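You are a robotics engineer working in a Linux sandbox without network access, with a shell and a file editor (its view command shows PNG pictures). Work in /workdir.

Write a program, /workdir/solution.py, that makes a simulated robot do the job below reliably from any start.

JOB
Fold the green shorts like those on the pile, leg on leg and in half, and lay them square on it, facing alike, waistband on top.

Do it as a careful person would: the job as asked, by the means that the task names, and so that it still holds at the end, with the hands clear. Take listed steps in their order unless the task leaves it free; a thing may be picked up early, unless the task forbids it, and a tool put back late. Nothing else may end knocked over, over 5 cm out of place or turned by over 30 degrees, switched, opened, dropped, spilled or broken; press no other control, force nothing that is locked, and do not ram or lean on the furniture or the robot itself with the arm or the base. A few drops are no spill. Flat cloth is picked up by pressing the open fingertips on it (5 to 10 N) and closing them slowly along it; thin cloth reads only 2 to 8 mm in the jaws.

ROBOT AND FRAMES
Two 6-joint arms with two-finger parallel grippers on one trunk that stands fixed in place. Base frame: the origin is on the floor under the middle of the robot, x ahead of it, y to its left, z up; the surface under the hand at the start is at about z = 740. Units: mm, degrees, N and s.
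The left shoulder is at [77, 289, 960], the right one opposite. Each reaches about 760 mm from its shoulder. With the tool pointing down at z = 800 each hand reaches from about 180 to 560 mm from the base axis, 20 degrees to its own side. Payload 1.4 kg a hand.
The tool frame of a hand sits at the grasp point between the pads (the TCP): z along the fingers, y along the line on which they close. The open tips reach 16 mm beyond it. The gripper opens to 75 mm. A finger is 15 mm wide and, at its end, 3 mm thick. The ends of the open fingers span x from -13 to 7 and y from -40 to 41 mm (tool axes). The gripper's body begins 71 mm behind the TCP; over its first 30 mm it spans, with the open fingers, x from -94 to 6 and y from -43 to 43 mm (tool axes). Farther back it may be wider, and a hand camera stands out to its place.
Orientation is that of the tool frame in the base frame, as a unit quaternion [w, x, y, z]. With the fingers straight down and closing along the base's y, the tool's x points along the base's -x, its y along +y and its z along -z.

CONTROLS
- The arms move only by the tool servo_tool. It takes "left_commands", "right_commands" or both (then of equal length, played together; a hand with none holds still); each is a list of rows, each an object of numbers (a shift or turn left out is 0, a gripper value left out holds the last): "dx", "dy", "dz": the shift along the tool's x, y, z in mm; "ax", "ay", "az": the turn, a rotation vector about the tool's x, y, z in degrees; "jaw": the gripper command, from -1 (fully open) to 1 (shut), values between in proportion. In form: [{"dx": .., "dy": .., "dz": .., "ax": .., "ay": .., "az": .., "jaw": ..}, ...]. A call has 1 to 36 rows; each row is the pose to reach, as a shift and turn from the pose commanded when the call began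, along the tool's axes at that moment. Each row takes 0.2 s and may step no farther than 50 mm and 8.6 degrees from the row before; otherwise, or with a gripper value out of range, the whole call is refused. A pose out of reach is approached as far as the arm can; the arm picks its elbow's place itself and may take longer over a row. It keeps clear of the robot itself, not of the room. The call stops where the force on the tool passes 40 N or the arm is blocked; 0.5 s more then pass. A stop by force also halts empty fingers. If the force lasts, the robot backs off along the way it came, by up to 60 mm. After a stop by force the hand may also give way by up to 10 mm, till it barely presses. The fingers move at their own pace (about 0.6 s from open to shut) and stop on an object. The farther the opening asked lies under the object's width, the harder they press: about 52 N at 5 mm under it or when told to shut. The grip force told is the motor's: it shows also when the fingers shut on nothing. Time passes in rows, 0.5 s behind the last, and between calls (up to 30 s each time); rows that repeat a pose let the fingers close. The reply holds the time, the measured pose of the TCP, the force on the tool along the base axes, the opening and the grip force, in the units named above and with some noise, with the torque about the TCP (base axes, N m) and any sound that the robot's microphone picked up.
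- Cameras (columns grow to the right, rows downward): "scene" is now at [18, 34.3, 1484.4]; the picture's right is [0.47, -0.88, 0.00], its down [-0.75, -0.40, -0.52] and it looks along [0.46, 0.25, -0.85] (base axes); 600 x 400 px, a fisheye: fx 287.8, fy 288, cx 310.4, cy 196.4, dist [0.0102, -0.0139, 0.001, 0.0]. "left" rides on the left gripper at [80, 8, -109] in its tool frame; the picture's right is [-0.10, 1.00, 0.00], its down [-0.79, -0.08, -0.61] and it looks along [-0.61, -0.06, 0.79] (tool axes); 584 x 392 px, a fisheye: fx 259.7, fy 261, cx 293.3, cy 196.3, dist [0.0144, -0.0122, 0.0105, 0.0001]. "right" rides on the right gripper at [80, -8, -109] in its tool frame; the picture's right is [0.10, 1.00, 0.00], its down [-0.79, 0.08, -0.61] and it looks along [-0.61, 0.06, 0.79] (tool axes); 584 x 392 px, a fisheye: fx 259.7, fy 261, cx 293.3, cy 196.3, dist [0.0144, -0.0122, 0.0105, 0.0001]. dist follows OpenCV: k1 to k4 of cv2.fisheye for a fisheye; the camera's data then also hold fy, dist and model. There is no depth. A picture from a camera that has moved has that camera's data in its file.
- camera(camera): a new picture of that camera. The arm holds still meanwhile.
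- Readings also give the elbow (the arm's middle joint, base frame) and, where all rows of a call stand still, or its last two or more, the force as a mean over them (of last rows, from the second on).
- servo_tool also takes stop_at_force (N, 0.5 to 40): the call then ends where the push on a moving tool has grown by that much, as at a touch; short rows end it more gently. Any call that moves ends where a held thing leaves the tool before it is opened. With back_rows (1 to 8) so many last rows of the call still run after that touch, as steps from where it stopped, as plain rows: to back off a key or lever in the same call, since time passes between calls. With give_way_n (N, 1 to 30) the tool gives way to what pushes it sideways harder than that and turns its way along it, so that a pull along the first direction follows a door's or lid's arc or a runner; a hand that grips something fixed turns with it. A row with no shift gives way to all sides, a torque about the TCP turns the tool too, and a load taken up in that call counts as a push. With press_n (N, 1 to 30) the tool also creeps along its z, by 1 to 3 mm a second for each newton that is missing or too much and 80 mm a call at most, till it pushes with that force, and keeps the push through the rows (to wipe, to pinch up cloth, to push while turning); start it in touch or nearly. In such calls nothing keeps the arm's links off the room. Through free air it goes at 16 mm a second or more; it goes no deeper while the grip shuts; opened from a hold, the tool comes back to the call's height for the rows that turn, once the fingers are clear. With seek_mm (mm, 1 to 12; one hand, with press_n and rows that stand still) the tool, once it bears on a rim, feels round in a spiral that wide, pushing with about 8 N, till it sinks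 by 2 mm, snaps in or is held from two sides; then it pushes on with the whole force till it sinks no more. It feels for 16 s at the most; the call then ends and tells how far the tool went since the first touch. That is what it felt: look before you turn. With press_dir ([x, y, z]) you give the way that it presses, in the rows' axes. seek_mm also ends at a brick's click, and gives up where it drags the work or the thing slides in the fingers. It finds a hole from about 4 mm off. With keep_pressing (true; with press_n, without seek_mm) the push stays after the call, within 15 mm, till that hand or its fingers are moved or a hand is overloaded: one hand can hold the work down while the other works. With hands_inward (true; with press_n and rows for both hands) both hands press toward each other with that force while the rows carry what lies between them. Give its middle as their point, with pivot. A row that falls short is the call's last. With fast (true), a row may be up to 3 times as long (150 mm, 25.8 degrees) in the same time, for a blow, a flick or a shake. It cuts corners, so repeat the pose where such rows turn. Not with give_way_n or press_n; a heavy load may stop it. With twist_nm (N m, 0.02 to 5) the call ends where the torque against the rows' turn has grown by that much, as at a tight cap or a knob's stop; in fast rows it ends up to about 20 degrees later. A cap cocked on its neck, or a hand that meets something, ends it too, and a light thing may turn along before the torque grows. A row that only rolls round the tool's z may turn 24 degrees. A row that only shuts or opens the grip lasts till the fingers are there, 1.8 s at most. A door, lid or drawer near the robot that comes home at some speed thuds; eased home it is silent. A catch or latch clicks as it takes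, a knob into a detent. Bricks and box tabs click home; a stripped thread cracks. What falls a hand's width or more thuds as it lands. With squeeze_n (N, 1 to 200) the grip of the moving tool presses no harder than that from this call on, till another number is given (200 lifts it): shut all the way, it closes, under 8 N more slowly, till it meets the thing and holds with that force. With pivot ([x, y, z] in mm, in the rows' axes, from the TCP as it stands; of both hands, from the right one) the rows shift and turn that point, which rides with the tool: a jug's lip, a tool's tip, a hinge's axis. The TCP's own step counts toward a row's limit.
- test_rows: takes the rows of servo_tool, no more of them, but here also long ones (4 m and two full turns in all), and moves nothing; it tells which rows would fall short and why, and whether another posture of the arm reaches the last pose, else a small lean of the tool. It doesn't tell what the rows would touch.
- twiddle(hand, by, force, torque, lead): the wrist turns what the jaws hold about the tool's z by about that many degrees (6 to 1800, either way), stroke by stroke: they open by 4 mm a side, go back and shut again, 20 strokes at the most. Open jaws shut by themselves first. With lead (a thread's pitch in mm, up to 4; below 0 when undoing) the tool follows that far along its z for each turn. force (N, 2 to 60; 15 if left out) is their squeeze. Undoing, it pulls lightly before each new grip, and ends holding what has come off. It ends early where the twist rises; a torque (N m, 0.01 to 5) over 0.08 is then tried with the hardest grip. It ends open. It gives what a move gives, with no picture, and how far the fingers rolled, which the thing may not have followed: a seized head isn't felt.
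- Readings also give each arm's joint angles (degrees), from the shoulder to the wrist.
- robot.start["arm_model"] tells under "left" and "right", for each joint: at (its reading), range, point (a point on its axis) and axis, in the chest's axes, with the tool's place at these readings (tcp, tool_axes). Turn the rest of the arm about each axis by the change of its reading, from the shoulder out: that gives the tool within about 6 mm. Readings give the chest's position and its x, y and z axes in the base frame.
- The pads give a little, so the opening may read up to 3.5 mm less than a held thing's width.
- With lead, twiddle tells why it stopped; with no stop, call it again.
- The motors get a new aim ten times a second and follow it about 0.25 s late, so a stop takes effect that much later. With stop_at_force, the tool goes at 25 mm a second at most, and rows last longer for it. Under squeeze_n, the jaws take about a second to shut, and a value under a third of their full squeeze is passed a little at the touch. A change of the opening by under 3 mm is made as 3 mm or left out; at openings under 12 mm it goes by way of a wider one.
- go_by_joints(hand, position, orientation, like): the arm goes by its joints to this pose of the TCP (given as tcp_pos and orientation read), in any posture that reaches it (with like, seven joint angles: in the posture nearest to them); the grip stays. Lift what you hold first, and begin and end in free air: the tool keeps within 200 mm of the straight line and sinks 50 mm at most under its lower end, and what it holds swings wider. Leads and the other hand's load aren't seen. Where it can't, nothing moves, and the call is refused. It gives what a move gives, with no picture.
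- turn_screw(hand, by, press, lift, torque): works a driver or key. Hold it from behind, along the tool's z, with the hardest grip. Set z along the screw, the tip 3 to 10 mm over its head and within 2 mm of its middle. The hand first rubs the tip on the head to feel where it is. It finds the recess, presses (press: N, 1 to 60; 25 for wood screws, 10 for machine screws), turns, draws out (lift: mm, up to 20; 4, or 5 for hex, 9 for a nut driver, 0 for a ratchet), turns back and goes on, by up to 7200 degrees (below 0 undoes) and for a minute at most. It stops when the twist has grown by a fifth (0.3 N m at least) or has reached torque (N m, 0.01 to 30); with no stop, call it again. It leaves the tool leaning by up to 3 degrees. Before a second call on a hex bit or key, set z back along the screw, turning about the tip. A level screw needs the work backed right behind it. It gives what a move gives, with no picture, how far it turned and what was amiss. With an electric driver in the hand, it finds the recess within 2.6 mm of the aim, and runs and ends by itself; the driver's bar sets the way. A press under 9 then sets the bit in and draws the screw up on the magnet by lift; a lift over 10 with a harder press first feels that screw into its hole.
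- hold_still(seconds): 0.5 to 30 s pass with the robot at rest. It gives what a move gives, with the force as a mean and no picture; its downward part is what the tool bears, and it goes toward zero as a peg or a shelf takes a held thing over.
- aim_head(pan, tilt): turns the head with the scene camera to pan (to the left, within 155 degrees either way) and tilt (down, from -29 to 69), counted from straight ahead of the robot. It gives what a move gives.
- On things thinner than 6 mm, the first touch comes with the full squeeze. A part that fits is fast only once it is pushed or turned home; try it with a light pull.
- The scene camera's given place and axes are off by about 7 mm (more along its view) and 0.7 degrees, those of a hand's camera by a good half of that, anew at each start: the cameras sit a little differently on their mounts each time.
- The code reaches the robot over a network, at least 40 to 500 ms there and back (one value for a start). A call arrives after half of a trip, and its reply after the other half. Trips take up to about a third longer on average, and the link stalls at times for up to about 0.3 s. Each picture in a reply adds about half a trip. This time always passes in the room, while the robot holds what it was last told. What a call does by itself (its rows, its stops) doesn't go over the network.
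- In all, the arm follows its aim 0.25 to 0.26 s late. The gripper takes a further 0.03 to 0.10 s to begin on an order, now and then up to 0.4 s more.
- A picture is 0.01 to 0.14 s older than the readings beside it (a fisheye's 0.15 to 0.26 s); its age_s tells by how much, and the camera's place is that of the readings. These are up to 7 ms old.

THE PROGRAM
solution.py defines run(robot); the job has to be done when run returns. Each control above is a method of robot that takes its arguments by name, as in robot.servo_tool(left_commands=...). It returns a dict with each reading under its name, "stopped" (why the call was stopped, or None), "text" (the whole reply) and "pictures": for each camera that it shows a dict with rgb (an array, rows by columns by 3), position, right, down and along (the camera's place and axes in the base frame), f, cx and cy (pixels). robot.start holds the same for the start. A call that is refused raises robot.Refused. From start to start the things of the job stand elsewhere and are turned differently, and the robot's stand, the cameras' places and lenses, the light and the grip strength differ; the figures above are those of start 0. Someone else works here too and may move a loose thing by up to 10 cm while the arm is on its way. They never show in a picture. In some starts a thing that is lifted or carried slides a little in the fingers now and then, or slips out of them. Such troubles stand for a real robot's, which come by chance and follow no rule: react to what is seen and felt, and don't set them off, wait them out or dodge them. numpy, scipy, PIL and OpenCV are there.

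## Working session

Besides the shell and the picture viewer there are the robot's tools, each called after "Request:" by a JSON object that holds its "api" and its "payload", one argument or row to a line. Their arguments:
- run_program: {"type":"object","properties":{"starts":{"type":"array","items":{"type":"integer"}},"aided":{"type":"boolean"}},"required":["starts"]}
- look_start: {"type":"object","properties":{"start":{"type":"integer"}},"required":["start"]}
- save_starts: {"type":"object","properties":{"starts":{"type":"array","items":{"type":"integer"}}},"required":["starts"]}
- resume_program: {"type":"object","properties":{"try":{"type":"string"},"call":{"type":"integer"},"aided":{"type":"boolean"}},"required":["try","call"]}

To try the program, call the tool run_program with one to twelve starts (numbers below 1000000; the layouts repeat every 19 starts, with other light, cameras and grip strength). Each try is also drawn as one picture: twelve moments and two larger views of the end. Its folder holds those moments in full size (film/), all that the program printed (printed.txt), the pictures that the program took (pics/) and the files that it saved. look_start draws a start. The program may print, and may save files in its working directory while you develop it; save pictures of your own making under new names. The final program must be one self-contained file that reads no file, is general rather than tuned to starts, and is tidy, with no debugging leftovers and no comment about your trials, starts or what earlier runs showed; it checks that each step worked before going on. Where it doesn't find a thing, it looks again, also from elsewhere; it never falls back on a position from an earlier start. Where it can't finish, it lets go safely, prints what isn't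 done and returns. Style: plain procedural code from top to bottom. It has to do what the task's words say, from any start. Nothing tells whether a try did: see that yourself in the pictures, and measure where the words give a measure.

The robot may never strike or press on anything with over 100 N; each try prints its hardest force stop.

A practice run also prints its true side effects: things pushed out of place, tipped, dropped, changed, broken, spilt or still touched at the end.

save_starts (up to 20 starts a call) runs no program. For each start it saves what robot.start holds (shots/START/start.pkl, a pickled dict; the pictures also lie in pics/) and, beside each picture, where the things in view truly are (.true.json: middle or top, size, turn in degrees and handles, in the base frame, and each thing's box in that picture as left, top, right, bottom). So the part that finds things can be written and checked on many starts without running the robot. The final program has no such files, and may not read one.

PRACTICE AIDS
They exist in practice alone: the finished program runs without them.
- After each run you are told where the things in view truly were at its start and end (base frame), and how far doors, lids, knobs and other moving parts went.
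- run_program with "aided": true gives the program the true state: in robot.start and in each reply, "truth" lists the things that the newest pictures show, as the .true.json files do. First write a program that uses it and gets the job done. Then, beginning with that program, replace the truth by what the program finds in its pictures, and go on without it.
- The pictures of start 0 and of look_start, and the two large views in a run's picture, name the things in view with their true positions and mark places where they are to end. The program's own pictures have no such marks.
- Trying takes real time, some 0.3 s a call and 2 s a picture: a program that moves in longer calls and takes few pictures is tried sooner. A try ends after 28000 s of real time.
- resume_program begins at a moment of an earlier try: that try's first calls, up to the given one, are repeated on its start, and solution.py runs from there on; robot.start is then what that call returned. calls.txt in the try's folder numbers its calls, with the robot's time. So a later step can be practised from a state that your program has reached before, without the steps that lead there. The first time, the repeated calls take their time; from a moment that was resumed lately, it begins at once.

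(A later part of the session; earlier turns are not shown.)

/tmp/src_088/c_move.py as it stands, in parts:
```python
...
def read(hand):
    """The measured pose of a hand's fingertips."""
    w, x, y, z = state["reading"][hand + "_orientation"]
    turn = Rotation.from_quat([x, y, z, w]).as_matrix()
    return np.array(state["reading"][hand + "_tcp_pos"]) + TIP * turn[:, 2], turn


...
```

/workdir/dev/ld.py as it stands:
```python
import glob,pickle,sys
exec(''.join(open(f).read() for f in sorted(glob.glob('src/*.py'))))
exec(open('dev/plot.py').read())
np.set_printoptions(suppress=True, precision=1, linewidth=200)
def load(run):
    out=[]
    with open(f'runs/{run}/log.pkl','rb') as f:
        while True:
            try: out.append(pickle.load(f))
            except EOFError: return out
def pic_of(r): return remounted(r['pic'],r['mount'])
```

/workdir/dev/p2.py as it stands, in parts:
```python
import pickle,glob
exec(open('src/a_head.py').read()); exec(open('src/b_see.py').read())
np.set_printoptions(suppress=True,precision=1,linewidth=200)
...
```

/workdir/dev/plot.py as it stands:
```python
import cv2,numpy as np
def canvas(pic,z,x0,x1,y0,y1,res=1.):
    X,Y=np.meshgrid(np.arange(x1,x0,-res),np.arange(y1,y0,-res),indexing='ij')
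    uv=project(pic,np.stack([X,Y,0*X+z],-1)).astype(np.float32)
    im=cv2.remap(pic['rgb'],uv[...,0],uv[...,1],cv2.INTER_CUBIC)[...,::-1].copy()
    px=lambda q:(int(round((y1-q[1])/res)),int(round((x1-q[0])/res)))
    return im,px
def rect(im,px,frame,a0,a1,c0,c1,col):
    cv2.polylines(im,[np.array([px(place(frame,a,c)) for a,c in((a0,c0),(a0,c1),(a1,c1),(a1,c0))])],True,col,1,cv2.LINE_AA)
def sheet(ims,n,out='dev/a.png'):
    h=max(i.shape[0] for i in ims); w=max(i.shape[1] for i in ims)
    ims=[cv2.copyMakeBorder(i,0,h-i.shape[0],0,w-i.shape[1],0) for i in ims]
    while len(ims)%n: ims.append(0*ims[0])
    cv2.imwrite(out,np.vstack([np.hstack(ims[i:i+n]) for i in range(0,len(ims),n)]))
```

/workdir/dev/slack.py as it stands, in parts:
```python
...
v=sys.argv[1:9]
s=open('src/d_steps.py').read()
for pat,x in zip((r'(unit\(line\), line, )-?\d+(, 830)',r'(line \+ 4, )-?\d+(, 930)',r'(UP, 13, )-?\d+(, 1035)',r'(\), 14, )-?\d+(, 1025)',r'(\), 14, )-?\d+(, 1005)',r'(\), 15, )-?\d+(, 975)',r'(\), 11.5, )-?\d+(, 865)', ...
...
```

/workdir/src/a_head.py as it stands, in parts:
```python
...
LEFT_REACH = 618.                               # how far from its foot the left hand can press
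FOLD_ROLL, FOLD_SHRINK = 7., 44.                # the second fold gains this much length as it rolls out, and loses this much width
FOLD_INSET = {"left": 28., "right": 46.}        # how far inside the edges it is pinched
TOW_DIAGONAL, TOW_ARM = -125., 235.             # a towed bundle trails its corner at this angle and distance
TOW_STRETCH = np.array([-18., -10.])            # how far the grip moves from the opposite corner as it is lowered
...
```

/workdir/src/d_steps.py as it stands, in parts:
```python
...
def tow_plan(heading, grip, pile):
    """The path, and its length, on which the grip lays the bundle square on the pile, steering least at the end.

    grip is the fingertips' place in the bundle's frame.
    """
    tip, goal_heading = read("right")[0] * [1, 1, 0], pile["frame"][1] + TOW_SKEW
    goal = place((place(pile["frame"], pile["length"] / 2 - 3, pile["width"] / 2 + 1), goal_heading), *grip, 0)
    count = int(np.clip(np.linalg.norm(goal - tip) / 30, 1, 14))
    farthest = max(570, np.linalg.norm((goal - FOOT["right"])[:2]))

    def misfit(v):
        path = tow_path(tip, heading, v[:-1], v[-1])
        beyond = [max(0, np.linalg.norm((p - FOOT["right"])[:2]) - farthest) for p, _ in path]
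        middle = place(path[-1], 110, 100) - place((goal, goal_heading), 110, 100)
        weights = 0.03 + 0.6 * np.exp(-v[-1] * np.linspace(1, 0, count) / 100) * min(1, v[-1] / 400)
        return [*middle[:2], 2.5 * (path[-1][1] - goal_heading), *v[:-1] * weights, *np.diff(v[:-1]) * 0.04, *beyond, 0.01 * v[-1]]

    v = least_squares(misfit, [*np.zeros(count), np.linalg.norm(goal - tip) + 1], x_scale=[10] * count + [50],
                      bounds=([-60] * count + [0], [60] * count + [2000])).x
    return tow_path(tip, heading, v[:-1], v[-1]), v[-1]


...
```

```bash
cd /workdir && python3 - <<'E'
s=open('src/a_head.py').read()
s=s.replace("FOLD_ROLL, FOLD_SHRINK = 7., 44. ","FOLD_ROLL, FOLD_SHRINK = 11., 44.")
s=s.replace("TOW_DIAGONAL, TOW_ARM = -125., 235.","TOW_DIAGONAL, TOW_ARM = -128., 235.")
open('src/a_head.py','w').write(s)
s=open('src/d_steps.py').read()
s=s.replace('pile["length"] / 2 - 3, pile["width"] / 2 + 1)','pile["length"] / 2 + 4, pile["width"] / 2 + 3)')
open('src/d_steps.py','w').write(s)
E
grep -n "FOLD_ROLL\|TOW_DIAGONAL, \|/ 2 + 4" src/*.py; python3 dev/build.py y4
```

```text
src/a_head.py:33:FOLD_ROLL, FOLD_SHRINK = 11., 44.               # the second fold gains this much length as it rolls out, and loses this much width
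src/a_head.py:35:TOW_DIAGONAL, TOW_ARM = -128., 235.             # a towed bundle trails its corner at this angle and distance
src/d_steps.py:228:    return place(frame, FOLD_ROLL - pile["length"], -130), frame[1] - np.degrees(slant)
src/d_steps.py:310:    goal = place((place(pile["frame"], pile["length"] / 2 + 4, pile["width"] / 2 + 3), goal_heading), *grip, 0)
```

Request:
{"api": "run_program", "payload": {
  "starts": [126,128,129,130,131,132],
  "aided": true
}}

```text
start 126: the program ran to its end; ended at 280 s after 135 calls; force stops 0; side effects: none; picture: runs/089_start126/film.png
truly, at the start (base frame, mm): green shorts middle [512.0, 118.0, 743.0], its own corners (two of the hem, then the upper outer ends) [[214.0, 379.0, 746.0], [344.0, -241.0, 746.0], [789.0, -27.0, 747.0], [708.0, 357.0, 751.0]], the middle of its top edge [749.0, 167.0, 742.0], 100% lying open
truly, at the end (base frame, mm): green shorts middle [487.0, -495.0, 780.0], its own corners (two of the hem, then the upper outer ends) [[576.0, -656.0, 788.0], [545.0, -664.0, 770.0], [647.0, -519.0, 805.0], [649.0, -517.0, 774.0]], the middle of its top edge [623.0, -338.0, 778.0], 32% lying open
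truly, parts that move: radio volume knob turns from 0 (shut) to 270 (open) degrees: 0 at the start, 0 to 0 on the way, 0 at the end; radio tuning knob turns from 0 (shut) to 270 (open) degrees: 0 at the start, 0 to 0 on the way, 0 at the end
Done: the shorts lie folded on the pile.

start 128: the program ran to its end; ended at 256 s after 130 calls; force stops 0; side effects: none; picture: runs/089_start128/film.png
truly, at the start (base frame, mm): green shorts middle [476.0, 132.0, 743.0], its own corners (two of the hem, then the upper outer ends) [[183.0, 398.0, 746.0], [303.0, -225.0, 746.0], [751.0, -17.0, 747.0], [676.0, 368.0, 751.0]], the middle of its top edge [714.0, 177.0, 742.0], 100% lying open
truly, at the end (base frame, mm): green shorts middle [429.0, -510.0, 781.0], its own corners (two of the hem, then the upper outer ends) [[506.0, -700.0, 771.0], [467.0, -694.0, 765.0], [588.0, -529.0, 799.0], [579.0, -550.0, 777.0]], the middle of its top edge [565.0, -364.0, 773.0], 32% lying open; folded beige shorts middle [440.0, -528.0, 764.0], turned -86.0 degrees
truly, parts that move: radio volume knob turns from 0 (shut) to 270 (open) degrees: 0 at the start, 0 to 0 on the way, 0 at the end; radio tuning knob turns from 0 (shut) to 270 (open) degrees: 0 at the start, 0 to 0 on the way, 0 at the end
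Not done: the shorts are not square on the pile: their edges lie [ 3. 10. 21.  7.] mm beyond it (far, near, left, right)

start 129: the program ran to its end; ended at 287 s after 141 calls; force stops 0; side effects: none; picture: runs/089_start129/film.png
truly, at the start (base frame, mm): green shorts middle [462.0, 3.0, 743.0], its own corners (two of the hem, then the upper outer ends) [[239.0, 331.0, 746.0], [210.0, -302.0, 746.0], [694.0, -206.0, 747.0], [712.0, 186.0, 751.0]], the middle of its top edge [704.0, -8.0, 742.0], 100% lying open; folded beige shorts middle [367.0, -628.0, 764.0], turned -68.0 degrees
truly, at the end (base frame, mm): green shorts middle [337.0, -614.0, 780.0], its own corners (two of the hem, then the upper outer ends) [[463.0, -743.0, 790.0], [456.0, -742.0, 773.0], [502.0, -616.0, 789.0], [505.0, -587.0, 779.0]], the middle of its top edge [428.0, -439.0, 785.0], 31% lying open; folded beige shorts middle [367.0, -628.0, 764.0], turned -68.0 degrees; folded blue shorts middle [352.0, -617.0, 748.0], turned -71.0 degrees
truly, parts that move: radio volume knob turns from 0 (shut) to 270 (open) degrees: 0 at the start, 0 to 0 on the way, 0 at the end; radio tuning knob turns from 0 (shut) to 270 (open) degrees: 0 at the start, 0 to 0 on the way, 0 at the end
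Done: the shorts lie folded on the pile.

start 130: the program ran to its end; ended at 273 s after 136 calls; force stops 0; side effects: none; picture: runs/089_start130/film.png
truly, at the start (base frame, mm): green shorts middle [473.0, -1.0, 743.0], its own corners (two of the hem, then the upper outer ends) [[229.0, 311.0, 746.0], [242.0, -323.0, 746.0], [719.0, -194.0, 747.0], [710.0, 198.0, 751.0]], the middle of its top edge [715.0, 4.0, 742.0], 100% lying open
truly, at the end (base frame, mm): green shorts middle [404.0, -609.0, 781.0], its own corners (two of the hem, then the upper outer ends) [[542.0, -719.0, 780.0], [526.0, -725.0, 773.0], [565.0, -597.0, 806.0], [568.0, -594.0, 776.0]], the middle of its top edge [490.0, -427.0, 778.0], 31% lying open; folded beige shorts middle [425.0, -628.0, 764.0], turned -68.0 degrees; folded blue shorts middle [410.0, -617.0, 748.0], turned -71.0 degrees
truly, parts that move: radio volume knob turns from 0 (shut) to 270 (open) degrees: 0 at the start, 0 to 0 on the way, 0 at the end; radio tuning knob turns from 0 (shut) to 270 (open) degrees: 0 at the start, 0 to 0 on the way, 0 at the end
Not done: the shorts are not square on the pile: their edges lie [  1.   4.  28. -29.] mm beyond it (far, near, left, right)

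start 131: the program ran to its end; ended at 263 s after 131 calls; force stops 0; side effects: none; picture: runs/089_start131/film.png
truly, at the start (base frame, mm): green shorts middle [439.0, 90.0, 743.0], its own corners (two of the hem, then the upper outer ends) [[184.0, 393.0, 746.0], [219.0, -240.0, 746.0], [691.0, -95.0, 747.0], [669.0, 298.0, 751.0]], the middle of its top edge [681.0, 103.0, 742.0], 100% lying open
truly, at the end (base frame, mm): green shorts middle [443.0, -462.0, 782.0], its own corners (two of the hem, then the upper outer ends) [[504.0, -639.0, 789.0], [475.0, -637.0, 773.0], [586.0, -512.0, 804.0], [581.0, -526.0, 770.0]], the middle of its top edge [595.0, -348.0, 771.0], 31% lying open
truly, parts that move: radio volume knob turns from 0 (shut) to 270 (open) degrees: 0 at the start, 0 to 0 on the way, 0 at the end; radio tuning knob turns from 0 (shut) to 270 (open) degrees: 0 at the start, 0 to 0 on the way, 0 at the end
Done: the shorts lie folded on the pile.

start 132: the program ran to its end; ended at 286 s after 146 calls; force stops 0; side effects: none; picture: runs/089_start132/film.png
truly, at the start (base frame, mm): green shorts middle [469.0, 27.0, 743.0], its own corners (two of the hem, then the upper outer ends) [[280.0, 375.0, 746.0], [188.0, -252.0, 746.0], [679.0, -204.0, 747.0], [736.0, 185.0, 751.0]], the middle of its top edge [708.0, -8.0, 742.0], 100% lying open
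truly, at the end (base frame, mm): green shorts middle [321.0, -527.0, 781.0], its own corners (two of the hem, then the upper outer ends) [[410.0, -691.0, 785.0], [367.0, -710.0, 767.0], [479.0, -551.0, 798.0], [478.0, -558.0, 774.0]], the middle of its top edge [458.0, -379.0, 776.0], 32% lying open; folded beige shorts middle [337.0, -546.0, 764.0], turned -85.0 degrees; folded blue shorts middle [330.0, -545.0, 748.0], turned -88.0 degrees
truly, parts that move: radio volume knob turns from 0 (shut) to 270 (open) degrees: 0 at the start, 0 to 0 on the way, 0 at the end
Done: the shorts lie folded on the pile.
```

```bash
cd /workdir && python3 dev/fin.py 089 3 && python3 dev/d6.py 089 6
```

```text
089_start126 mid (-13,14) hems (59,-155) (27,-160) waist (144,-26) (146,-24) (139,156) fold (-131,137) (-140,-138) L 286 W 316 seen a -142..158 c -155..171 top 805.0
089_start128 mid (-10,19) hems (54,-176) (15,-167) waist (148,-11) (137,-32) (136,155) fold (-148,-118) (54,-176) L 295 W 341 seen a -147..154 c -161..176 top 802.0
089_start129 mid (-23,24) hems (46,-143) (40,-139) waist (130,-39) (143,-14) (127,152) fold (-145,149) (-134,-130) L 288 W 305 seen a -146..141 c -148..172 top 795.0
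089_start130 mid (-12,25) hems (74,-128) (57,-128) waist (141,-24) (145,-22) (136,162) fold (-138,146) (-117,-126) L 284 W 290 seen a -145..147 c -129..176 top 806.0
089_start131 mid (1,22) hems (75,-150) (46,-150) waist (148,-18) (144,-32) (145,146) fold (-123,-117) (75,-150) L 271 W 306 seen a -136..160 c -149..172 top 804.0
089_start132 mid (-14,20) hems (60,-151) (16,-166) waist (141,-17) (139,-24) (135,156) fold (-128,146) (-152,-125) L 294 W 328 seen a -150..145 c -152..174 top 802.0
   pile seen (3,5) 0.0 L 270 W 301
089_start126 6
   p(3,5,0.0) lay_o tip (  75,   9) neck ( 212, 321) z  5 seen ( 199, 328) h  21.6 seen  24.7 mid ( 120, 137) true a  -27..278 c  -30..321 seen a  -23..288 c  -68..319
   p(3,5,0.0) lay_o tip (   5,  -0) neck ( 232, 257) z  5 seen ( 220, 266) h   5.1 seen   6.8 mid (  91, 109) true a  -26..248 c  -67..257 seen a  -37..254 c  -58..263
   p(3,5,0.0) lay_o tip (-102, -90) neck ( 146, 163) z 40 seen ( 143, 172) h   2.3 seen   4.1 mid (  -5,  21) true a -118..153 c -152..163 seen a -123..181 c -148..170
   p(3,5,0.0) lay_o tip (-108, -97) neck ( 140, 155) z 40 seen ( 132, 170) h   2.3 seen   5.2 mid ( -11,  13) true a -124..148 c -160..155 seen a -129..170 c -167..164
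   p(3,5,0.0) flatt tip             neck ( 140, 156) z 39 seen ( 134, 167) h   2.3 seen   4.2 mid ( -12,  13) true a -138..148 c -160..156 seen a -136..170 c -163..163
   p(3,5,0.0) check tip             neck ( 139, 156) z 38 seen ( 133, 171) h   1.6 seen   4.5 mid ( -13,  14) true a -140..146 c -160..156 seen a -141..171 c -163..168
   pile seen (2,6) 0.0 L 270 W 300
089_start128 4
   p(2,6,0.0) lay_o tip (  67,  59) neck ( 271, 305) z  1 seen ( 260, 321) h  12.0 seen  11.2 mid ( 145, 155) true a   33..305 c  -34..315 seen a   30..306 c  -25..317
   p(2,6,0.0) lay_o tip (  -1,  61) neck ( 269, 234) z  1 seen ( 262, 249) h  -6.1 seen  -6.4 mid ( 105, 128) true a   -7..271 c  -73..277 seen a    1..262 c  -56..270
   p(2,6,0.0) lay_o tip ( -99, -69) neck ( 142, 166) z 30 seen ( 133, 182) h   5.9 seen   7.4 mid (   1,  25) true a -103..159 c -166..175 seen a -111..175 c -155..176
   p(2,6,0.0) lay_o tip (-112, -74) neck ( 138, 153) z 33 seen ( 128, 170) h   4.1 seen   5.1 mid (  -8,  17) true a -115..150 c -176..162 seen a -120..159 c -173..171
   p(2,6,0.0) flatt tip             neck ( 138, 153) z 33 seen ( 128, 171) h   4.1 seen   5.3 mid (  -9,  17) true a -136..150 c -177..162 seen a -136..159 c -177..170
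   p(2,6,0.0) check tip             neck ( 136, 155) z 33 seen ( 127, 175) h   3.9 seen   5.0 mid ( -10,  19) true a -148..148 c -176..165 seen a -145..163 c -177..172
   pile seen (2,3) 0.0 L 272 W 301
089_start129 22
   p(2,3,0.0) lay_o tip (  44, 103) neck ( 258, 343) z 21 seen ( 257, 358) h   6.6 seen   9.0 mid ( 125, 204) true a    3..287 c   35..352 seen a    5..285 c   15..352
   p(2,3,0.0) lay_o tip (  -5,  61) neck ( 231, 289) z 22 seen ( 229, 306) h   1.4 seen   4.7 mid (  88, 163) true a  -27..245 c   -3..299 seen a  -28..243 c  -28..302
   p(2,3,0.0) lay_o tip (-110, -74) neck ( 141, 168) z 50 seen ( 140, 188) h   1.6 seen   5.8 mid (  -7,  41) true a -122..158 c -123..178 seen a -128..159 c -126..176
   p(2,3,0.0) lay_o tip (-126, -91) neck ( 129, 146) z 54 seen ( 130, 167) h   0.5 seen   3.5 mid ( -21,  23) true a -136..144 c -143..156 seen a -140..142 c -145..162
   p(2,3,0.0) flatt tip             neck ( 129, 146) z 54 seen ( 130, 167) h   0.6 seen   3.6 mid ( -21,  23) true a -137..144 c -143..156 seen a -143..143 c -145..163
   p(2,3,0.0) check tip             neck ( 127, 152) z 45 seen ( 129, 170) h   0.7 seen   4.1 mid ( -23,  24) true a -145..143 c -143..162 seen a -147..141 c -146..167
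   pile seen (1,3) 0.0 L 272 W 301
089_start130 22
   p(1,3,0.0) lay_o tip (  30,  80) neck ( 254, 309) z  6 seen ( 247, 319) h   2.0 seen   4.5 mid ( 105, 175) true a  -12..261 c   20..309 seen a  -12..267 c  -13..318
   p(1,3,0.0) lay_o tip ( -19,  35) neck ( 209, 256) z  7 seen ( 202, 266) h   0.6 seen   2.4 mid (  59, 128) true a  -54..211 c  -28..256 seen a  -61..216 c  -70..267
   p(1,3,0.0) lay_o tip ( -88, -75) neck ( 142, 170) z 38 seen ( 141, 174) h   3.1 seen   4.2 mid (  -5,  34) true a -122..152 c -120..170 seen a -126..158 c -141..175
   p(1,3,0.0) lay_o tip ( -90, -78) neck ( 140, 169) z 39 seen ( 140, 173) h   3.3 seen   4.2 mid (  -5,  32) true a -124..151 c -121..169 seen a -128..157 c -140..172
   p(1,3,0.0) flatt tip             neck ( 136, 162) z 39 seen ( 132, 169) h   3.1 seen   4.9 mid ( -11,  25) true a -130..146 c -128..162 seen a -135..151 c -131..170
   p(1,3,0.0) check tip             neck ( 136, 162) z 38 seen ( 132, 170) h   1.8 seen   4.4 mid ( -12,  25) true a -138..145 c -128..162 seen a -145..148 c -127..169
   pile seen (2,5) 0.5 L 270 W 301
089_start131 -4
   p(2,5,0.5) lay_o tip (  72,  39) neck ( 243, 292) z  2 seen ( 227, 311) h  16.4 seen  18.1 mid ( 136, 137) true a    2..288 c  -33..302 seen a    3..300 c  -28..303
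   p(2,5,0.5) lay_o tip (   2,  32) neck ( 248, 209) z  2 seen ( 236, 232) h  -3.6 seen  -2.0 mid (  97, 101) true a   -8..249 c  -80..239 seen a  -13..248 c  -66..236
   p(2,5,0.5) lay_o tip ( -87, -58) neck ( 150, 146) z 30 seen ( 144, 166) h   0.6 seen   2.5 mid (   5,  23) true a  -95..152 c -149..159 seen a  -98..177 c -147..166
   p(2,5,0.5) lay_o tip ( -89, -64) neck ( 145, 144) z 31 seen ( 139, 164) h   2.3 seen   3.4 mid (   4,  20) true a  -95..152 c -151..154 seen a -100..178 c -151..164
   p(2,5,0.5) flatt tip             neck ( 146, 145) z 30 seen ( 139, 167) h   1.6 seen   3.7 mid (   3,  21) true a -121..151 c -151..156 seen a -122..177 c -151..164
   p(2,5,0.5) check tip             neck ( 145, 146) z 31 seen ( 137, 171) h   0.9 seen   3.3 mid (   1,  22) true a -123..148 c -150..156 seen a -136..177 c -151..169
   pile seen (2,4) 0.0 L 272 W 301
089_start132 5
   p(2,4,0.0) lay_o tip (  20,  82) neck ( 276, 272) z  3 seen ( 268, 288) h  -3.0 seen  -2.5 mid ( 114, 157) true a   -1..276 c  -35..295 seen a    5..272 c  -22..294
   p(2,4,0.0) lay_o tip ( -42,  52) neck ( 232, 212) z  2 seen ( 226, 226) h  -9.1 seen -10.2 mid (  62, 117) true a  -70..234 c  -73..264 seen a  -49..228 c  -62..259
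   p(2,4,0.0) lay_o tip ( -93, -73) neck ( 139, 167) z 37 seen ( 134, 180) h   5.3 seen   6.5 mid (  -5,  27) true a -116..155 c -159..171 seen a -116..166 c -145..172
   p(2,4,0.0) lay_o tip (-104, -80) neck ( 135, 156) z 37 seen ( 128, 171) h   3.9 seen   5.2 mid ( -11,  19) true a -120..147 c -167..161 seen a -124..155 c -159..166
   p(2,4,0.0) flatt tip             neck ( 135, 156) z 36 seen ( 128, 171) h   3.9 seen   5.0 mid ( -12,  19) true a -140..147 c -166..161 seen a -139..153 c -156..166
   p(2,4,0.0) check tip             neck ( 135, 156) z 36 seen ( 128, 173) h   2.0 seen   3.6 mid ( -14,  20) true a -152..141 c -166..162 seen a -149..147 c -156..170
```

View /workdir/dev/a.png

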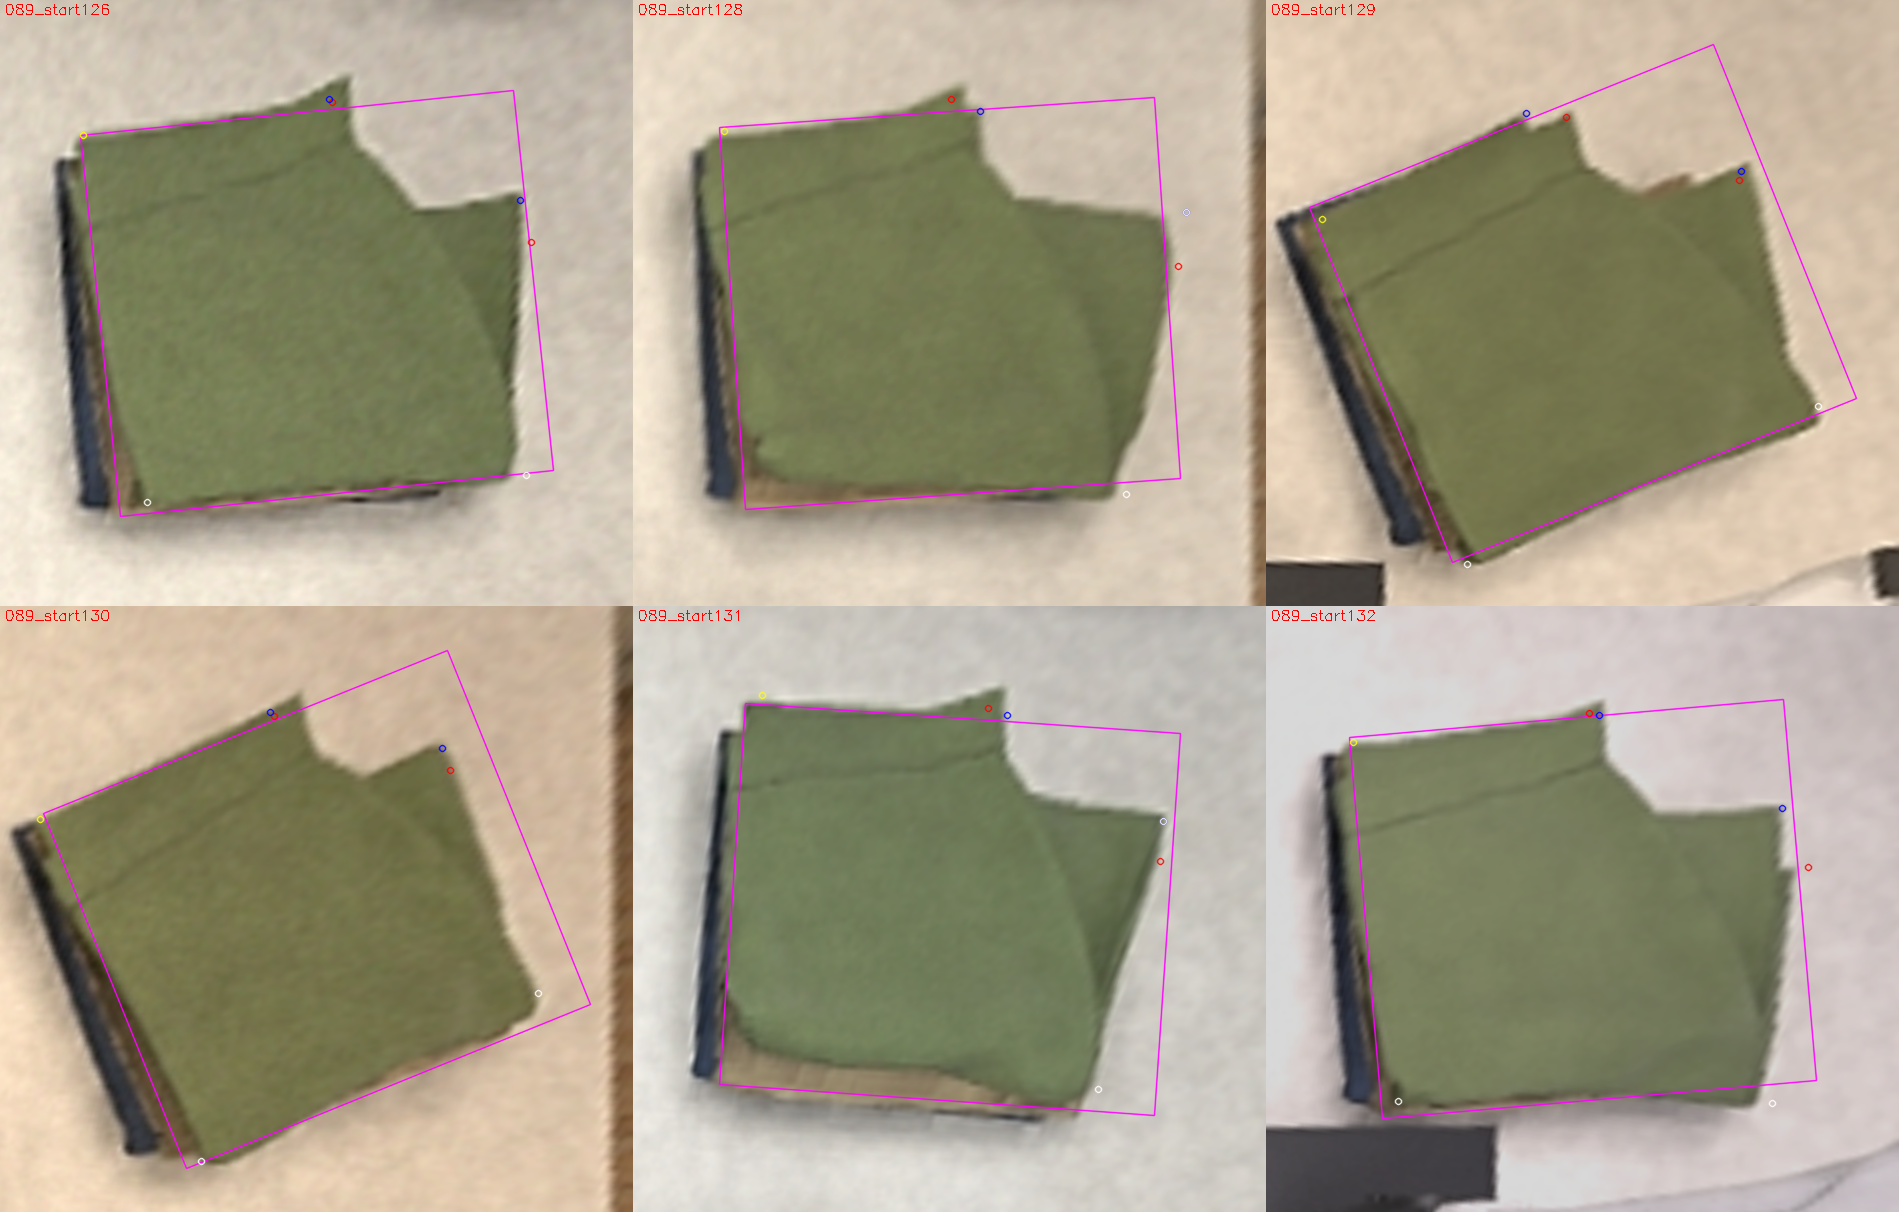

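```bash
cd /workdir && cat dev/b2.py; python3 dev/b2.py 089 | cut -c1-260; cat dev/ld.py
```

```text
# b2.py RUNPREFIX : true shape in its own frame at each stage
exec(open('dev/ld.py').read())
for pre in sys.argv[1].split(','):
  for d in sorted(glob.glob(f'runs/{pre}*')):
    L=load(d[5:]); print(d[5:]); prev=None
    S=[(i,r) for i,r in enumerate(L) if r['cam']=='scene' and r['stage'] in ('flatten_crease','lay_on_pile','flatten_bundle','check_result')]
    for k,(i,r) in enumerate(S):
        t=[t for t in r['truth'] or [] if t['name']=='green shorts']
        if not t: continue
        t=t[0]; Q=np.array([*t['own_corners'],t['neck'],*t['corners']],float)
        if r['stage']=='lay_on_pile' and 0<k<len(S)-2 and S[k-1][1]['stage']=='lay_on_pile' and len(sys.argv)<3: continue
        top=2 if Q[2,2]>Q[3,2] else 3
        fr=(Q[4]*[1,1,0],heading_of(Q[4]-Q[2])-90)
        P=np.array(own(fr,Q)).T
        f=lambda ks:' '.join(f'({P[k,0]:4.0f},{P[k,1]:4.0f},{Q[k,2]-740:2.0f})' for k in ks)
        print(f"  #{i:2d} {r['stage'][:9]} h {fr[1]:5.1f} hems",f([0,1]),'waist',f([2,3]),'neck z',Q[4,2]-740,'box',f([5,6,7,8]),'top',t['top_z'])
089_start126
  #13 flatten_c h   5.6 hems (-492,-264, 2) (-481,-285,25) waist (  -0,-184,29) ( -11,-183, 5) neck z 7.0 box (-459,   2, 3) (-481,-285,25) (  -0,-184,29) (   0,   0, 7) top 769.0
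  #14 flatten_c h  -0.6 hems (-477,-286, 2) (-465,-305,25) waist (  -0,-182,28) ( -11,-182, 5) neck z 6.0 box (-468, -19, 3) (-465,-305,25) (  -0,-182,28) (   0,   0, 6) top 768.0
  #15 flatten_c h   1.9 hems (-484,-275, 2) (-474,-295,24) waist (   0,-183,29) ( -11,-184, 5) neck z 3.0 box (-464,  -9, 3) (-474,-295,24) (   0,-183,29) (   0,   0, 3) top 769.0
  #19 lay_on_pi h  20.9 hems (-108,-316,15) (-147,-332, 1) waist (  -0,-180,35) (  -6,-182, 3) neck z 5.0 box (-257,  -6,30) (-266,-290,20) (-108,-316,15) (   0,   0, 5) top 805.0
  #27 flatten_b h   8.3 hems ( -93,-308,48) (-125,-311,30) waist (  -0,-188,59) (  -1,-181,33) neck z 39.0 box (-265,  -5,52) (-290,-282,43) ( -93,-308,48) (   0,   0,39) top 804.0
  #28 check_res h   7.6 hems ( -88,-309,48) (-120,-313,30) waist (  -0,-183,65) (   2,-181,34) neck z 38.0 box (-271, -11,40) (-287,-287,35) ( -88,-309,48) (   0,   0,38) top 805.0
089_start128
  #13 flatten_c h   8.0 hems (-507,-248, 2) (-485,-263,17) waist (  -0,-172,19) ( -18,-186, 7) neck z 1.0 box (-459,  16, 2) (-507,-248, 2) (  -0,-172,19) (   1,   9, 6) top 768.0
  #14 flatten_c h   3.4 hems (-495,-268, 2) (-471,-279,14) waist (  -0,-170,20) ( -18,-186, 7) neck z 1.0 box (-469,  -3, 2) (-495,-268, 2) (  -0,-170,20) (   1,  10, 4) top 767.0
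  #15 flatten_c h   4.4 hems (-497,-263, 2) (-475,-275,13) waist (   0,-169,20) ( -17,-186, 7) neck z 1.0 box (-467,   1, 2) (-497,-263, 2) (   0,-169,20) (   1,  11, 3) top 767.0
  #19 lay_on_pi h  24.0 hems (-115,-323,10) (-176,-317, 2) waist (  -0,-162,24) ( -21,-184, 6) neck z 1.0 box (-237,  26,34) (-277,-261,22) (-115,-323,10) (   0,  11, 3) top 811.0
  #27 flatten_b h   8.1 hems (-108,-323,29) (-146,-312,25) waist (  -0,-170,53) ( -14,-185,36) neck z 33.0 box (-293,-258,38) (-108,-323,29) (   0,   9,36) (-239,  16,59) top 817.0
  #28 check_res h   7.9 hems (-105,-325,31) (-143,-313,25) waist (   0,-167,59) ( -12,-186,37) neck z 33.0 box (-302,-253,36) (-105,-325,31) (   0,  10,36) (-240,  14,55) top 802.0
089_start129
  #15 flatten_c h   5.7 hems (-474,-278, 1) (-481,-287, 7) waist (  -0,-191,17) (   4,-168, 6) neck z 19.0 box (-455,  -1, 7) (-481,-287, 7) (  -0,-191,17) (   1,   8,13) top 764.0
  #16 flatten_c h  -1.2 hems (-456,-310, 1) (-461,-316,12) waist (  -0,-191,18) (   6,-169, 7) neck z 19.0 box (-468, -31, 4) (-461,-316,12) (  -0,-191,18) (   1,   6,12) top 760.0
  #17 flatten_c h   1.8 hems (-465,-292, 1) (-472,-299,12) waist (   0,-190,19) (   6,-170, 7) neck z 18.0 box (-464, -13, 5) (-472,-299,12) (   0,-190,19) (   1,   7,12) top 760.0
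  #21 lay_on_pi h  21.8 hems (-110,-306,10) (-119,-310, 2) waist (  -0,-188,26) (  10,-169, 7) neck z 21.0 box (-254,   6,37) (-258,-273,16) (-110,-306,10) (   1,   8,16) top 805.0
  #28 flatten_b h  22.6 hems ( -86,-288,50) ( -93,-285,33) waist (   0,-190,42) (  13,-161,37) neck z 54.0 box (-266,   5,64) (-266,-274,33) ( -86,-288,50) (   1,   9,51) top 804.0
  #29 check_res h  22.7 hems ( -85,-294,50) ( -91,-290,33) waist (  -0,-192,49) (  14,-166,39) neck z 45.0 box (-272,  -0,54) (-264,-280,32) ( -85,-294,50) (  -0,  10,42) top 795.0
089_start130
  #14 flatten_c h   3.0 hems (-487,-279, 2) (-483,-291,13) waist (  -0,-194,26) (  -6,-186, 7) neck z 10.0 box (-458,  -4,10) (-483,-291,13) (  -0,-194,26) (   0,   0,10) top 766.0
  #15 flatten_c h  -3.3 hems (-469,-304, 2) (-465,-314,17) waist (   0,-193,26) (  -4,-187, 7) neck z 9.0 box (-467, -29, 6) (-465,-314,17) (   0,-193,26) (   0,   0, 9) top 766.0
  #16 flatten_c h  -0.9 hems (-477,-291, 2) (-472,-301,17) waist (  -0,-193,26) (  -5,-187, 7) neck z 7.0 box (-462, -15, 6) (-472,-301,17) (  -0,-193,26) (   0,   0, 7) top 766.0
  #20 lay_on_pi h  16.9 hems ( -85,-298,12) (-116,-306, 2) waist (  -0,-179,35) (  -3,-186, 6) neck z 5.0 box (-265,  -8,31) (-247,-280,13) ( -85,-298,12) (   0,   0, 5) top 807.0
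  #28 flatten_b h  25.1 hems ( -77,-287,39) ( -94,-285,33) waist (  -0,-187,61) (  -0,-184,34) neck z 39.0 box (-266,  -8,62) (-267,-275,36) ( -77,-287,39) (   0,   0,39) top 812.0
  #29 check_res h  23.8 hems ( -70,-288,40) ( -87,-287,33) waist (  -0,-186,66) (   4,-184,36) neck z 38.0 box (-274,  -7,46) (-261,-280,34) ( -70,-288,40) (   0,   0,38) top 806.0
089_start131
  #13 flatten_c h   4.8 hems (-492,-250, 3) (-478,-265,28) waist (  -0,-166,25) ( -16,-178, 2) neck z 2.0 box (-455,  16, 4) (-489,-257,15) ( -16,-182,10) (   1,   9, 7) top 768.0
  #14 flatten_c h   0.3 hems (-481,-269, 3) (-468,-278,31) waist (   0,-165,25) ( -16,-178, 3) neck z 2.0 box (-467,  -3, 5) (-478,-273,16) (   0,-165,25) (   1,   9, 6) top 774.0
  #15 flatten_c h   3.5 hems (-489,-252, 3) (-477,-262,30) waist (  -0,-162,25) ( -16,-179, 3) neck z 1.0 box (-460,  14, 4) (-487,-256,16) ( -17,-183,11) (   1,  10, 3) top 775.0
  #19 lay_on_pi h  17.7 hems ( -88,-298,13) (-150,-305, 1) waist (  -0,-154,35) ( -14,-178, 3) neck z 2.0 box (-238,  23,42) (-254,-268,27) ( -88,-298,13) (   0,  10, 4) top 818.0
  #27 flatten_b h  -2.4 hems ( -80,-294,48) (-109,-293,33) waist (   0,-165,60) (  -9,-177,30) neck z 30.0 box (-274,-254,43) ( -80,-294,48) (   1,   9,35) (-240,  18,76) top 819.0
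  #28 check_res h  -3.1 hems ( -75,-296,49) (-104,-295,33) waist (  -0,-164,64) (  -4,-178,30) neck z 31.0 box (-272,-259,33) ( -75,-296,49) (   1,   9,35) (-241,  10,53) top 804.0
089_start132
  #14 flatten_c h   7.0 hems (-503,-237, 2) (-484,-258,25) waist (  -0,-171,15) ( -22,-181, 2) neck z 2.0 box (-457,  27, 4) (-484,-258,25) (  -0,-171,15) (   1,   9, 6) top 766.0
  #15 flatten_c h   2.0 hems (-491,-260, 2) (-471,-275,27) waist (  -0,-168,17) ( -21,-180, 3) neck z 2.0 box (-468,   8, 5) (-491,-260, 2) (  -0,-168,17) (   0,  10, 6) top 767.0
  #16 flatten_c h   6.1 hems (-500,-239, 2) (-482,-256,27) waist (  -0,-169,18) ( -20,-182, 3) neck z 1.0 box (-457,  26, 4) (-500,-239, 2) (  -0,-169,18) (   1,  10, 4) top 767.0
  #20 lay_on_pi h  24.1 hems (-112,-305,13) (-183,-324, 1) waist (   0,-164,26) ( -16,-180, 3) neck z 2.0 box (-248,  14,29) (-275,-278,24) (-112,-305,13) (   1,   9, 5) top 819.0
  #28 flatten_b h   8.9 hems ( -95,-301,45) (-141,-313,26) waist (   0,-174,56) (  -6,-179,32) neck z 36.0 box (-256,   8,49) (-295,-271,42) ( -95,-301,45) (   1,   5,44) top 812.0
  #29 check_res h   7.0 hems ( -85,-304,45) (-130,-318,27) waist (  -0,-173,58) (  -2,-180,34) neck z 36.0 box (-263,  -1,36) (-297,-271,33) ( -85,-304,45) (  -0,   6,43) top 802.0
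import glob,pickle,sys
exec(''.join(open(f).read() for f in sorted(glob.glob('src/*.py'))))
exec(open('dev/plot.py').read())
np.set_printoptions(suppress=True, precision=1, linewidth=200)
def load(run):
    out=[]
    with open(f'runs/{run}/log.pkl','rb') as f:
        while True:
            try: out.append(pickle.load(f))
            except EOFError: return out
def pic_of(r): return remounted(r['pic'],r['mount'])
```

```bash
cd /workdir && grep -n "fold_line\|tip_error" runs/08[689]*/log.txt | cut -c1-200; awk '/===== fold_in_half/,/===== lay_on_pile/' runs/089_start131/log.txt | cut -c1-230
```

```text
runs/086_start10/log.txt:145:      fold_line [[416.2, 195.3, 740.0], -3.2]
runs/086_start10/log.txt:149:      tip_error [-1.0, -5.0, 7.6, 1.2, 3.7, -1.1]
runs/086_start10/log.txt:153:      tip_error [-3.0, -2.8, 9.3, 0.9, 0.5, -1.9]
runs/086_start13/log.txt:113:      fold_line [[429.5, 195.8, 740.0], -2.6]
runs/086_start13/log.txt:117:      tip_error [3.9, -3.1, 5.7, 0.6, 2.2, -0.4]
runs/086_start13/log.txt:121:      tip_error [-2.4, -9.2, 6.3, 1.7, 2.6, -2.5]
runs/086_start3/log.txt:131:      fold_line [[439.5, 201.3, 740.0], -3.2]
runs/086_start3/log.txt:135:      tip_error [3.9, -7.6, 8.5, -2.0, -0.2, -0.4]
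runs/086_start3/log.txt:139:      tip_error [1.6, -10.3, 2.8, 1.9, 2.6, -0.0]
runs/086_start9/log.txt:130:      fold_line [[431.3, 187.3, 740.0], -1.8]
runs/086_start9/log.txt:134:      tip_error [-0.2, -6.2, 7.1, 2.5, 2.2, 0.2]
runs/086_start9/log.txt:138:      tip_error [4.5, -6.3, -6.3, -3.2, 4.5, -2.9]
runs/088_start114/log.txt:114:      fold_line [[428.7, 194.8, 740.0], -4.8]
runs/088_start114/log.txt:118:      tip_error [-0.4, -7.1, 1.8, 0.6, 2.9, -3.6]
runs/088_start114/log.txt:122:      tip_error [1.5, -6.1, -7.9, -4.0, 3.4, -4.0]
runs/088_start118/log.txt:120:      fold_line [[439.1, 192.2, 740.0], -0.8]
runs/088_start118/log.txt:124:      tip_error [-0.7, -7.9, 2.1, 1.3, 2.8, 0.8]
runs/088_start118/log.txt:128:      tip_error [2.1, -11.8, -7.2, -2.1, 3.8, 1.7]
runs/088_start119/log.txt:112:      fold_line [[424.9, 196.4, 740.0], -4.5]
runs/088_start119/log.txt:116:      tip_error [5.4, 0.1, 2.1, 1.9, -1.5, -1.1]
runs/088_start119/log.txt:120:      tip_error [1.5, -3.1, -5.6, -1.8, -0.3, 1.3]
runs/088_start121/log.txt:121:      fold_line [[433.3, 204.1, 740.0], -4.9]
runs/088_start121/log.txt:125:      tip_error [-2.1, -6.2, 6.6, 2.5, -0.2, -1.4]
runs/088_start121/log.txt:129:      tip_error [-3.2, -2.9, 4.0, 1.0, 0.7, 0.2]
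runs/088_start122/log.txt:135:      fold_line [[430.0, 200.0, 740.0], -4.3]
runs/088_start122/log.txt:139:      tip_error [-4.2, -6.5, 4.8, 0.9, 2.6, -1.5]
runs/088_start122/log.txt:143:      tip_error [1.2, -7.5, -5.8, -4.1, 4.1, -1.5]
runs/088_start125/log.txt:137:      fold_line [[435.2, 193.7, 740.0], -1.9]
runs/088_start125/log.txt:141:      tip_error [5.9, -7.8, 7.9, 1.5, 1.6, -0.1]
runs/088_start125/log.txt:145:      tip_error [7.8, -4.2, -1.6, -1.4, 3.4, -0.7]
runs/089_start126/log.txt:113:      fold_line [[421.4, 203.8, 740.0], -5.7]
runs/089_start126/log.txt:117:      tip_error [3.9, -9.6, 5.8, 2.5, 1.5, -3.3]
runs/089_start126/log.txt:121:      tip_error [2.3, 5.1, 5.2, 1.5, -0.3, -0.6]
runs/089_start128/log.txt:114:      fold_line [[417.9, 194.8, 740.0], -4.2]
runs/089_start128/log.txt:118:      tip_error [-3.1, -2.8, 10.2, 2.8, 1.9, 2.0]
runs/089_start128/log.txt:122:      tip_error [0.1, -5.1, 8.0, 2.5, 2.5, -3.9]
runs/089_start129/log.txt:126:      fold_line [[437.2, 201.4, 740.0], -4.4]
runs/089_start129/log.txt:130:      tip_error [9.9, -0.2, 5.4, 0.1, -0.9, 3.1]
runs/089_start129/log.txt:134:      tip_error [0.9, -7.2, -0.7, -0.2, 0.1, 1.5]
runs/089_start130/log.txt:118:      fold_line [[425.6, 214.3, 740.0], -7.6]
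runs/089_start130/log.txt:122:      tip_error [8.7, -1.2, 5.5, 2.1, 1.2, 0.2]
runs/089_start130/log.txt:126:      tip_error [-2.0, 8.7, 2.7, -0.4, -4.6, 1.3]
runs/089_start131/log.txt:108:      fold_line [[427.7, 190.5, 740.0], -4.2]
runs/089_start131/log.txt:112:      tip_error [-5.6, -4.0, 2.8, -1.6, 5.3, 2.0]
runs/089_start131/log.txt:116:      tip_error [2.4, 3.7, 4.3, -0.1, 0.5, -2.4]
runs/089_start132/log.txt:121:      fold_line [[418.3, 190.4, 740.0], -2.6]
runs/089_start132/log.txt:125:      tip_error [-1.8, -5.5, 6.3, 3.6, 4.0, 0.9]
runs/089_start132/log.txt:129:      tip_error [7.6, 5.8, 5.4, 0.6, 0.8, -4.9]
===== fold_in_half after call 69
  70 look#16 scene
      leg_on_leg_in {'frame': [[682.0, 328.6, 0.0], 1.0], 'length': 474.6, 'width': 301.9}
      fold_line [[427.7, 190.5, 740.0], -4.2]
  71 servo t=140.3 [6s] L [433 301 851] [-94  17  -1] F=[ 0 -1  0] M=-0.00 w=74.9 g=0  
  72 servo t=141.6 [1s] L [437 301 826] [-94  17   0] F=[0 0 1] M=0.05 w=69.8 g=0  
  73 look#17 left
      tip_error [-5.6, -4.0, 2.8, -1.6, 5.3, 2.0]
  74 servo t=147.7 [6s] R [422  87 856] [-76 -32  -3] F=[-4 -2  0] M=-0.04 w=74.9 g=0  
  75 servo t=149.1 [2s] R [424  88 830] [-76 -32  -3] F=[0 0 1] M=0.05 w=69.8 g=0  
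  76 look#18 right
      tip_error [2.4, 3.7, 4.3, -0.1, 0.5, -2.4]
  77 servo t=150.6 [3s] L [445 306 773] [-94  17   1] F=[-1  0  0] M=0.05 w=69.8 g=0 | R [417  85 770] [-76 -36  -2] F=[-2  0  1] M=0.02 w=69.8 g=0  
  78 servo t=152.4 [15s] L [436 304 747] [-94  17  -1] F=[-2  1 13] M=-0.27 w=69.4 g=0 | R [419  81 745] [-76 -29  -2] F=[-4 -3 12] M=-0.24 w=69.8 g=0  
  79 servo t=153.2 [9s] L [436 304 746] [-94  17   0] F=[-1  0 15] M=-0.40 w=69.4 g=0 | R [421  82 745] [-76 -29  -3] F=[-4 -4 13] M=-0.30 w=69.8 g=0  
  80 servo t=154.1 [7s] L [436 305 746] [-94  17   2] F=[ 0  1 15] M=-0.41 w=69.4 g=0 | R [421  83 746] [-76 -29  -3] F=[-4 -4 13] M=-0.35 w=69.8 g=0  
  81 servo t=154.9 [6s] L [436 305 745] [-94  17   5] F=[-1  0 16] M=-0.36 w=69.4 g=0 | R [421  83 745] [-75 -30  -1] F=[ 2 -1 13] M=0.39 w=69.8 g=0  
  82 servo t=155.9 [7s] L [436 305 745] [-94  17   6] F=[ 0  1 16] M=0.18 w=69.4 g=0 | R [421  83 745] [-76 -29  -3] F=[-5 -2 13] M=-0.28 w=69.8 g=0  
  83 servo t=157.2 [10s] L [431 304 764] [-94  18   6] F=[ 1  0 -2] M=-0.06 w=69.8 g=0 | R [418  84 768] [-75 -33   0] F=[ 1  0 -1] M=-0.06 w=69.8 g=0  
  84 servo t=158.4 [4s] L [445 303 769] [-94  17   8] F=[0 1 1] M=0.03 w=69.8 g=0 | R [415  88 767] [-74 -32   0] F=[ 3  1 -1] M=0.08 w=69.8 g=0  
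  85 servo t=160.5 [14s] L [437 303 745] [-93  18   6] F=[-2  0 14] M=0.22 w=69.8 g=0 | R [414  81 745] [-75 -28  -2] F=[-5 -4 14] M=-0.05 w=69.8 g=0  
  86 servo t=161.8 [11s] L [436 302 764] [-93  18   6] F=[ 0  0 -1] M=-0.03 w=69.8 g=0 | R [414  88 770] [-75 -33   0] F=[ 2  1 -1] M=0.01 w=69.8 g=0  
  87 servo t=162.9 [3s] L [447 301 767] [-94  18   8] F=[-1  0  1] M=0.02 w=69.8 g=0 | R [420  96 777] [-74 -33   1] F=[1 1 0] M=0.02 w=69.8 g=0  
  88 servo t=164.9 [13s] L [442 301 746] [-93  18   6] F=[-1  1 14] M=0.43 w=69.8 g=0 | R [416  87 745] [-75 -28  -2] F=[-1 -3 14] M=0.08 w=70.2 g=1  
  89 servo t=165.7 [8s] L [442 301 745] [-93  18   4] F=[-4  0 14] M=-0.34 w=69.4 g=0 | R [416  86 745] [-75 -28  -2] F=[-1 -2 14] M=0.08 w=70.2 g=0  
  90 servo t=166.6 [6s] L [443 301 745] [-93  18   4] F=[-1  0 15] M=-0.37 w=69.4 g=0 | R [416  86 745] [-75 -28  -2] F=[-2 -2 14] M=0.06 w=70.2 g=1  
  91 servo t=167.4 [10s] L [443 301 745] [-93  18   5] F=[ 0  0 18] M=-0.12 w=69.8 g=0 | R [416  86 745] [-75 -28  -2] F=[ 0 -2 14] M=0.03 w=70.2 g=0  
  92 servo t=178.3 [140s] L [446 301 746] [-93  18   6] F=[-1  0 16] M=0.12 w=18.7 g=5 | R [421  93 745] [-74 -29   0] F=[ 0  0 13] M=0.04 w=18.7 g=6  
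  93 servo t=179.7 [19s] L [448 301 746] [-93  18   7] F=[-1  0 15] M=0.06 w=5.1 g=52 | R [422  95 745] [-74 -30   1] F=[-2  0 11] M=-0.00 w=7.0 g=42  
  94 servo t=180.9 [13s] L [450 301 749] [-94  18   7] F=[1 0 6] M=0.10 w=5.1 g=51 | R [425  98 749] [-73 -33   2] F=[1 0 3] M=0.02 w=7.0 g=41  
  95 servo t=185.4 [54s] L [ 571  138 1039] [-74  14  34] F=[-4  0 -4] M=0.07 w=5.1 g=50 | R [ 624  -52 1042] [-70   6  43] F=[-4  1 -3] M=0.08 w=6.6 g=40  
  96 servo t=190.8 [65s] L [277  36 778] [-73  23  12] F=[ 2 -3  2] M=-0.06 w=5.1 g=51 | R [ 333 -145  778] [-70  -4  12] F=[0 2 1] M=-0.00 w=6.6 g=40  
  97 servo t=191.8 [11s] L [266  51 771] [-73  20  10] F=[ 1 -1  1] M=0.02 w=36.3 g=0  
  98 servo t=193.3 [12s] L [234  64 847] [-72  17   9] F=[ 0  0 -3] M=0.01 w=36.3 g=0  
  99 servo t=198.7 [42s] L [  89  589 1001] [74  0  1] F=[ 0 -3 -2] M=-0.04 w=74.9 g=0  
===== lay_on_pile after call 99
```

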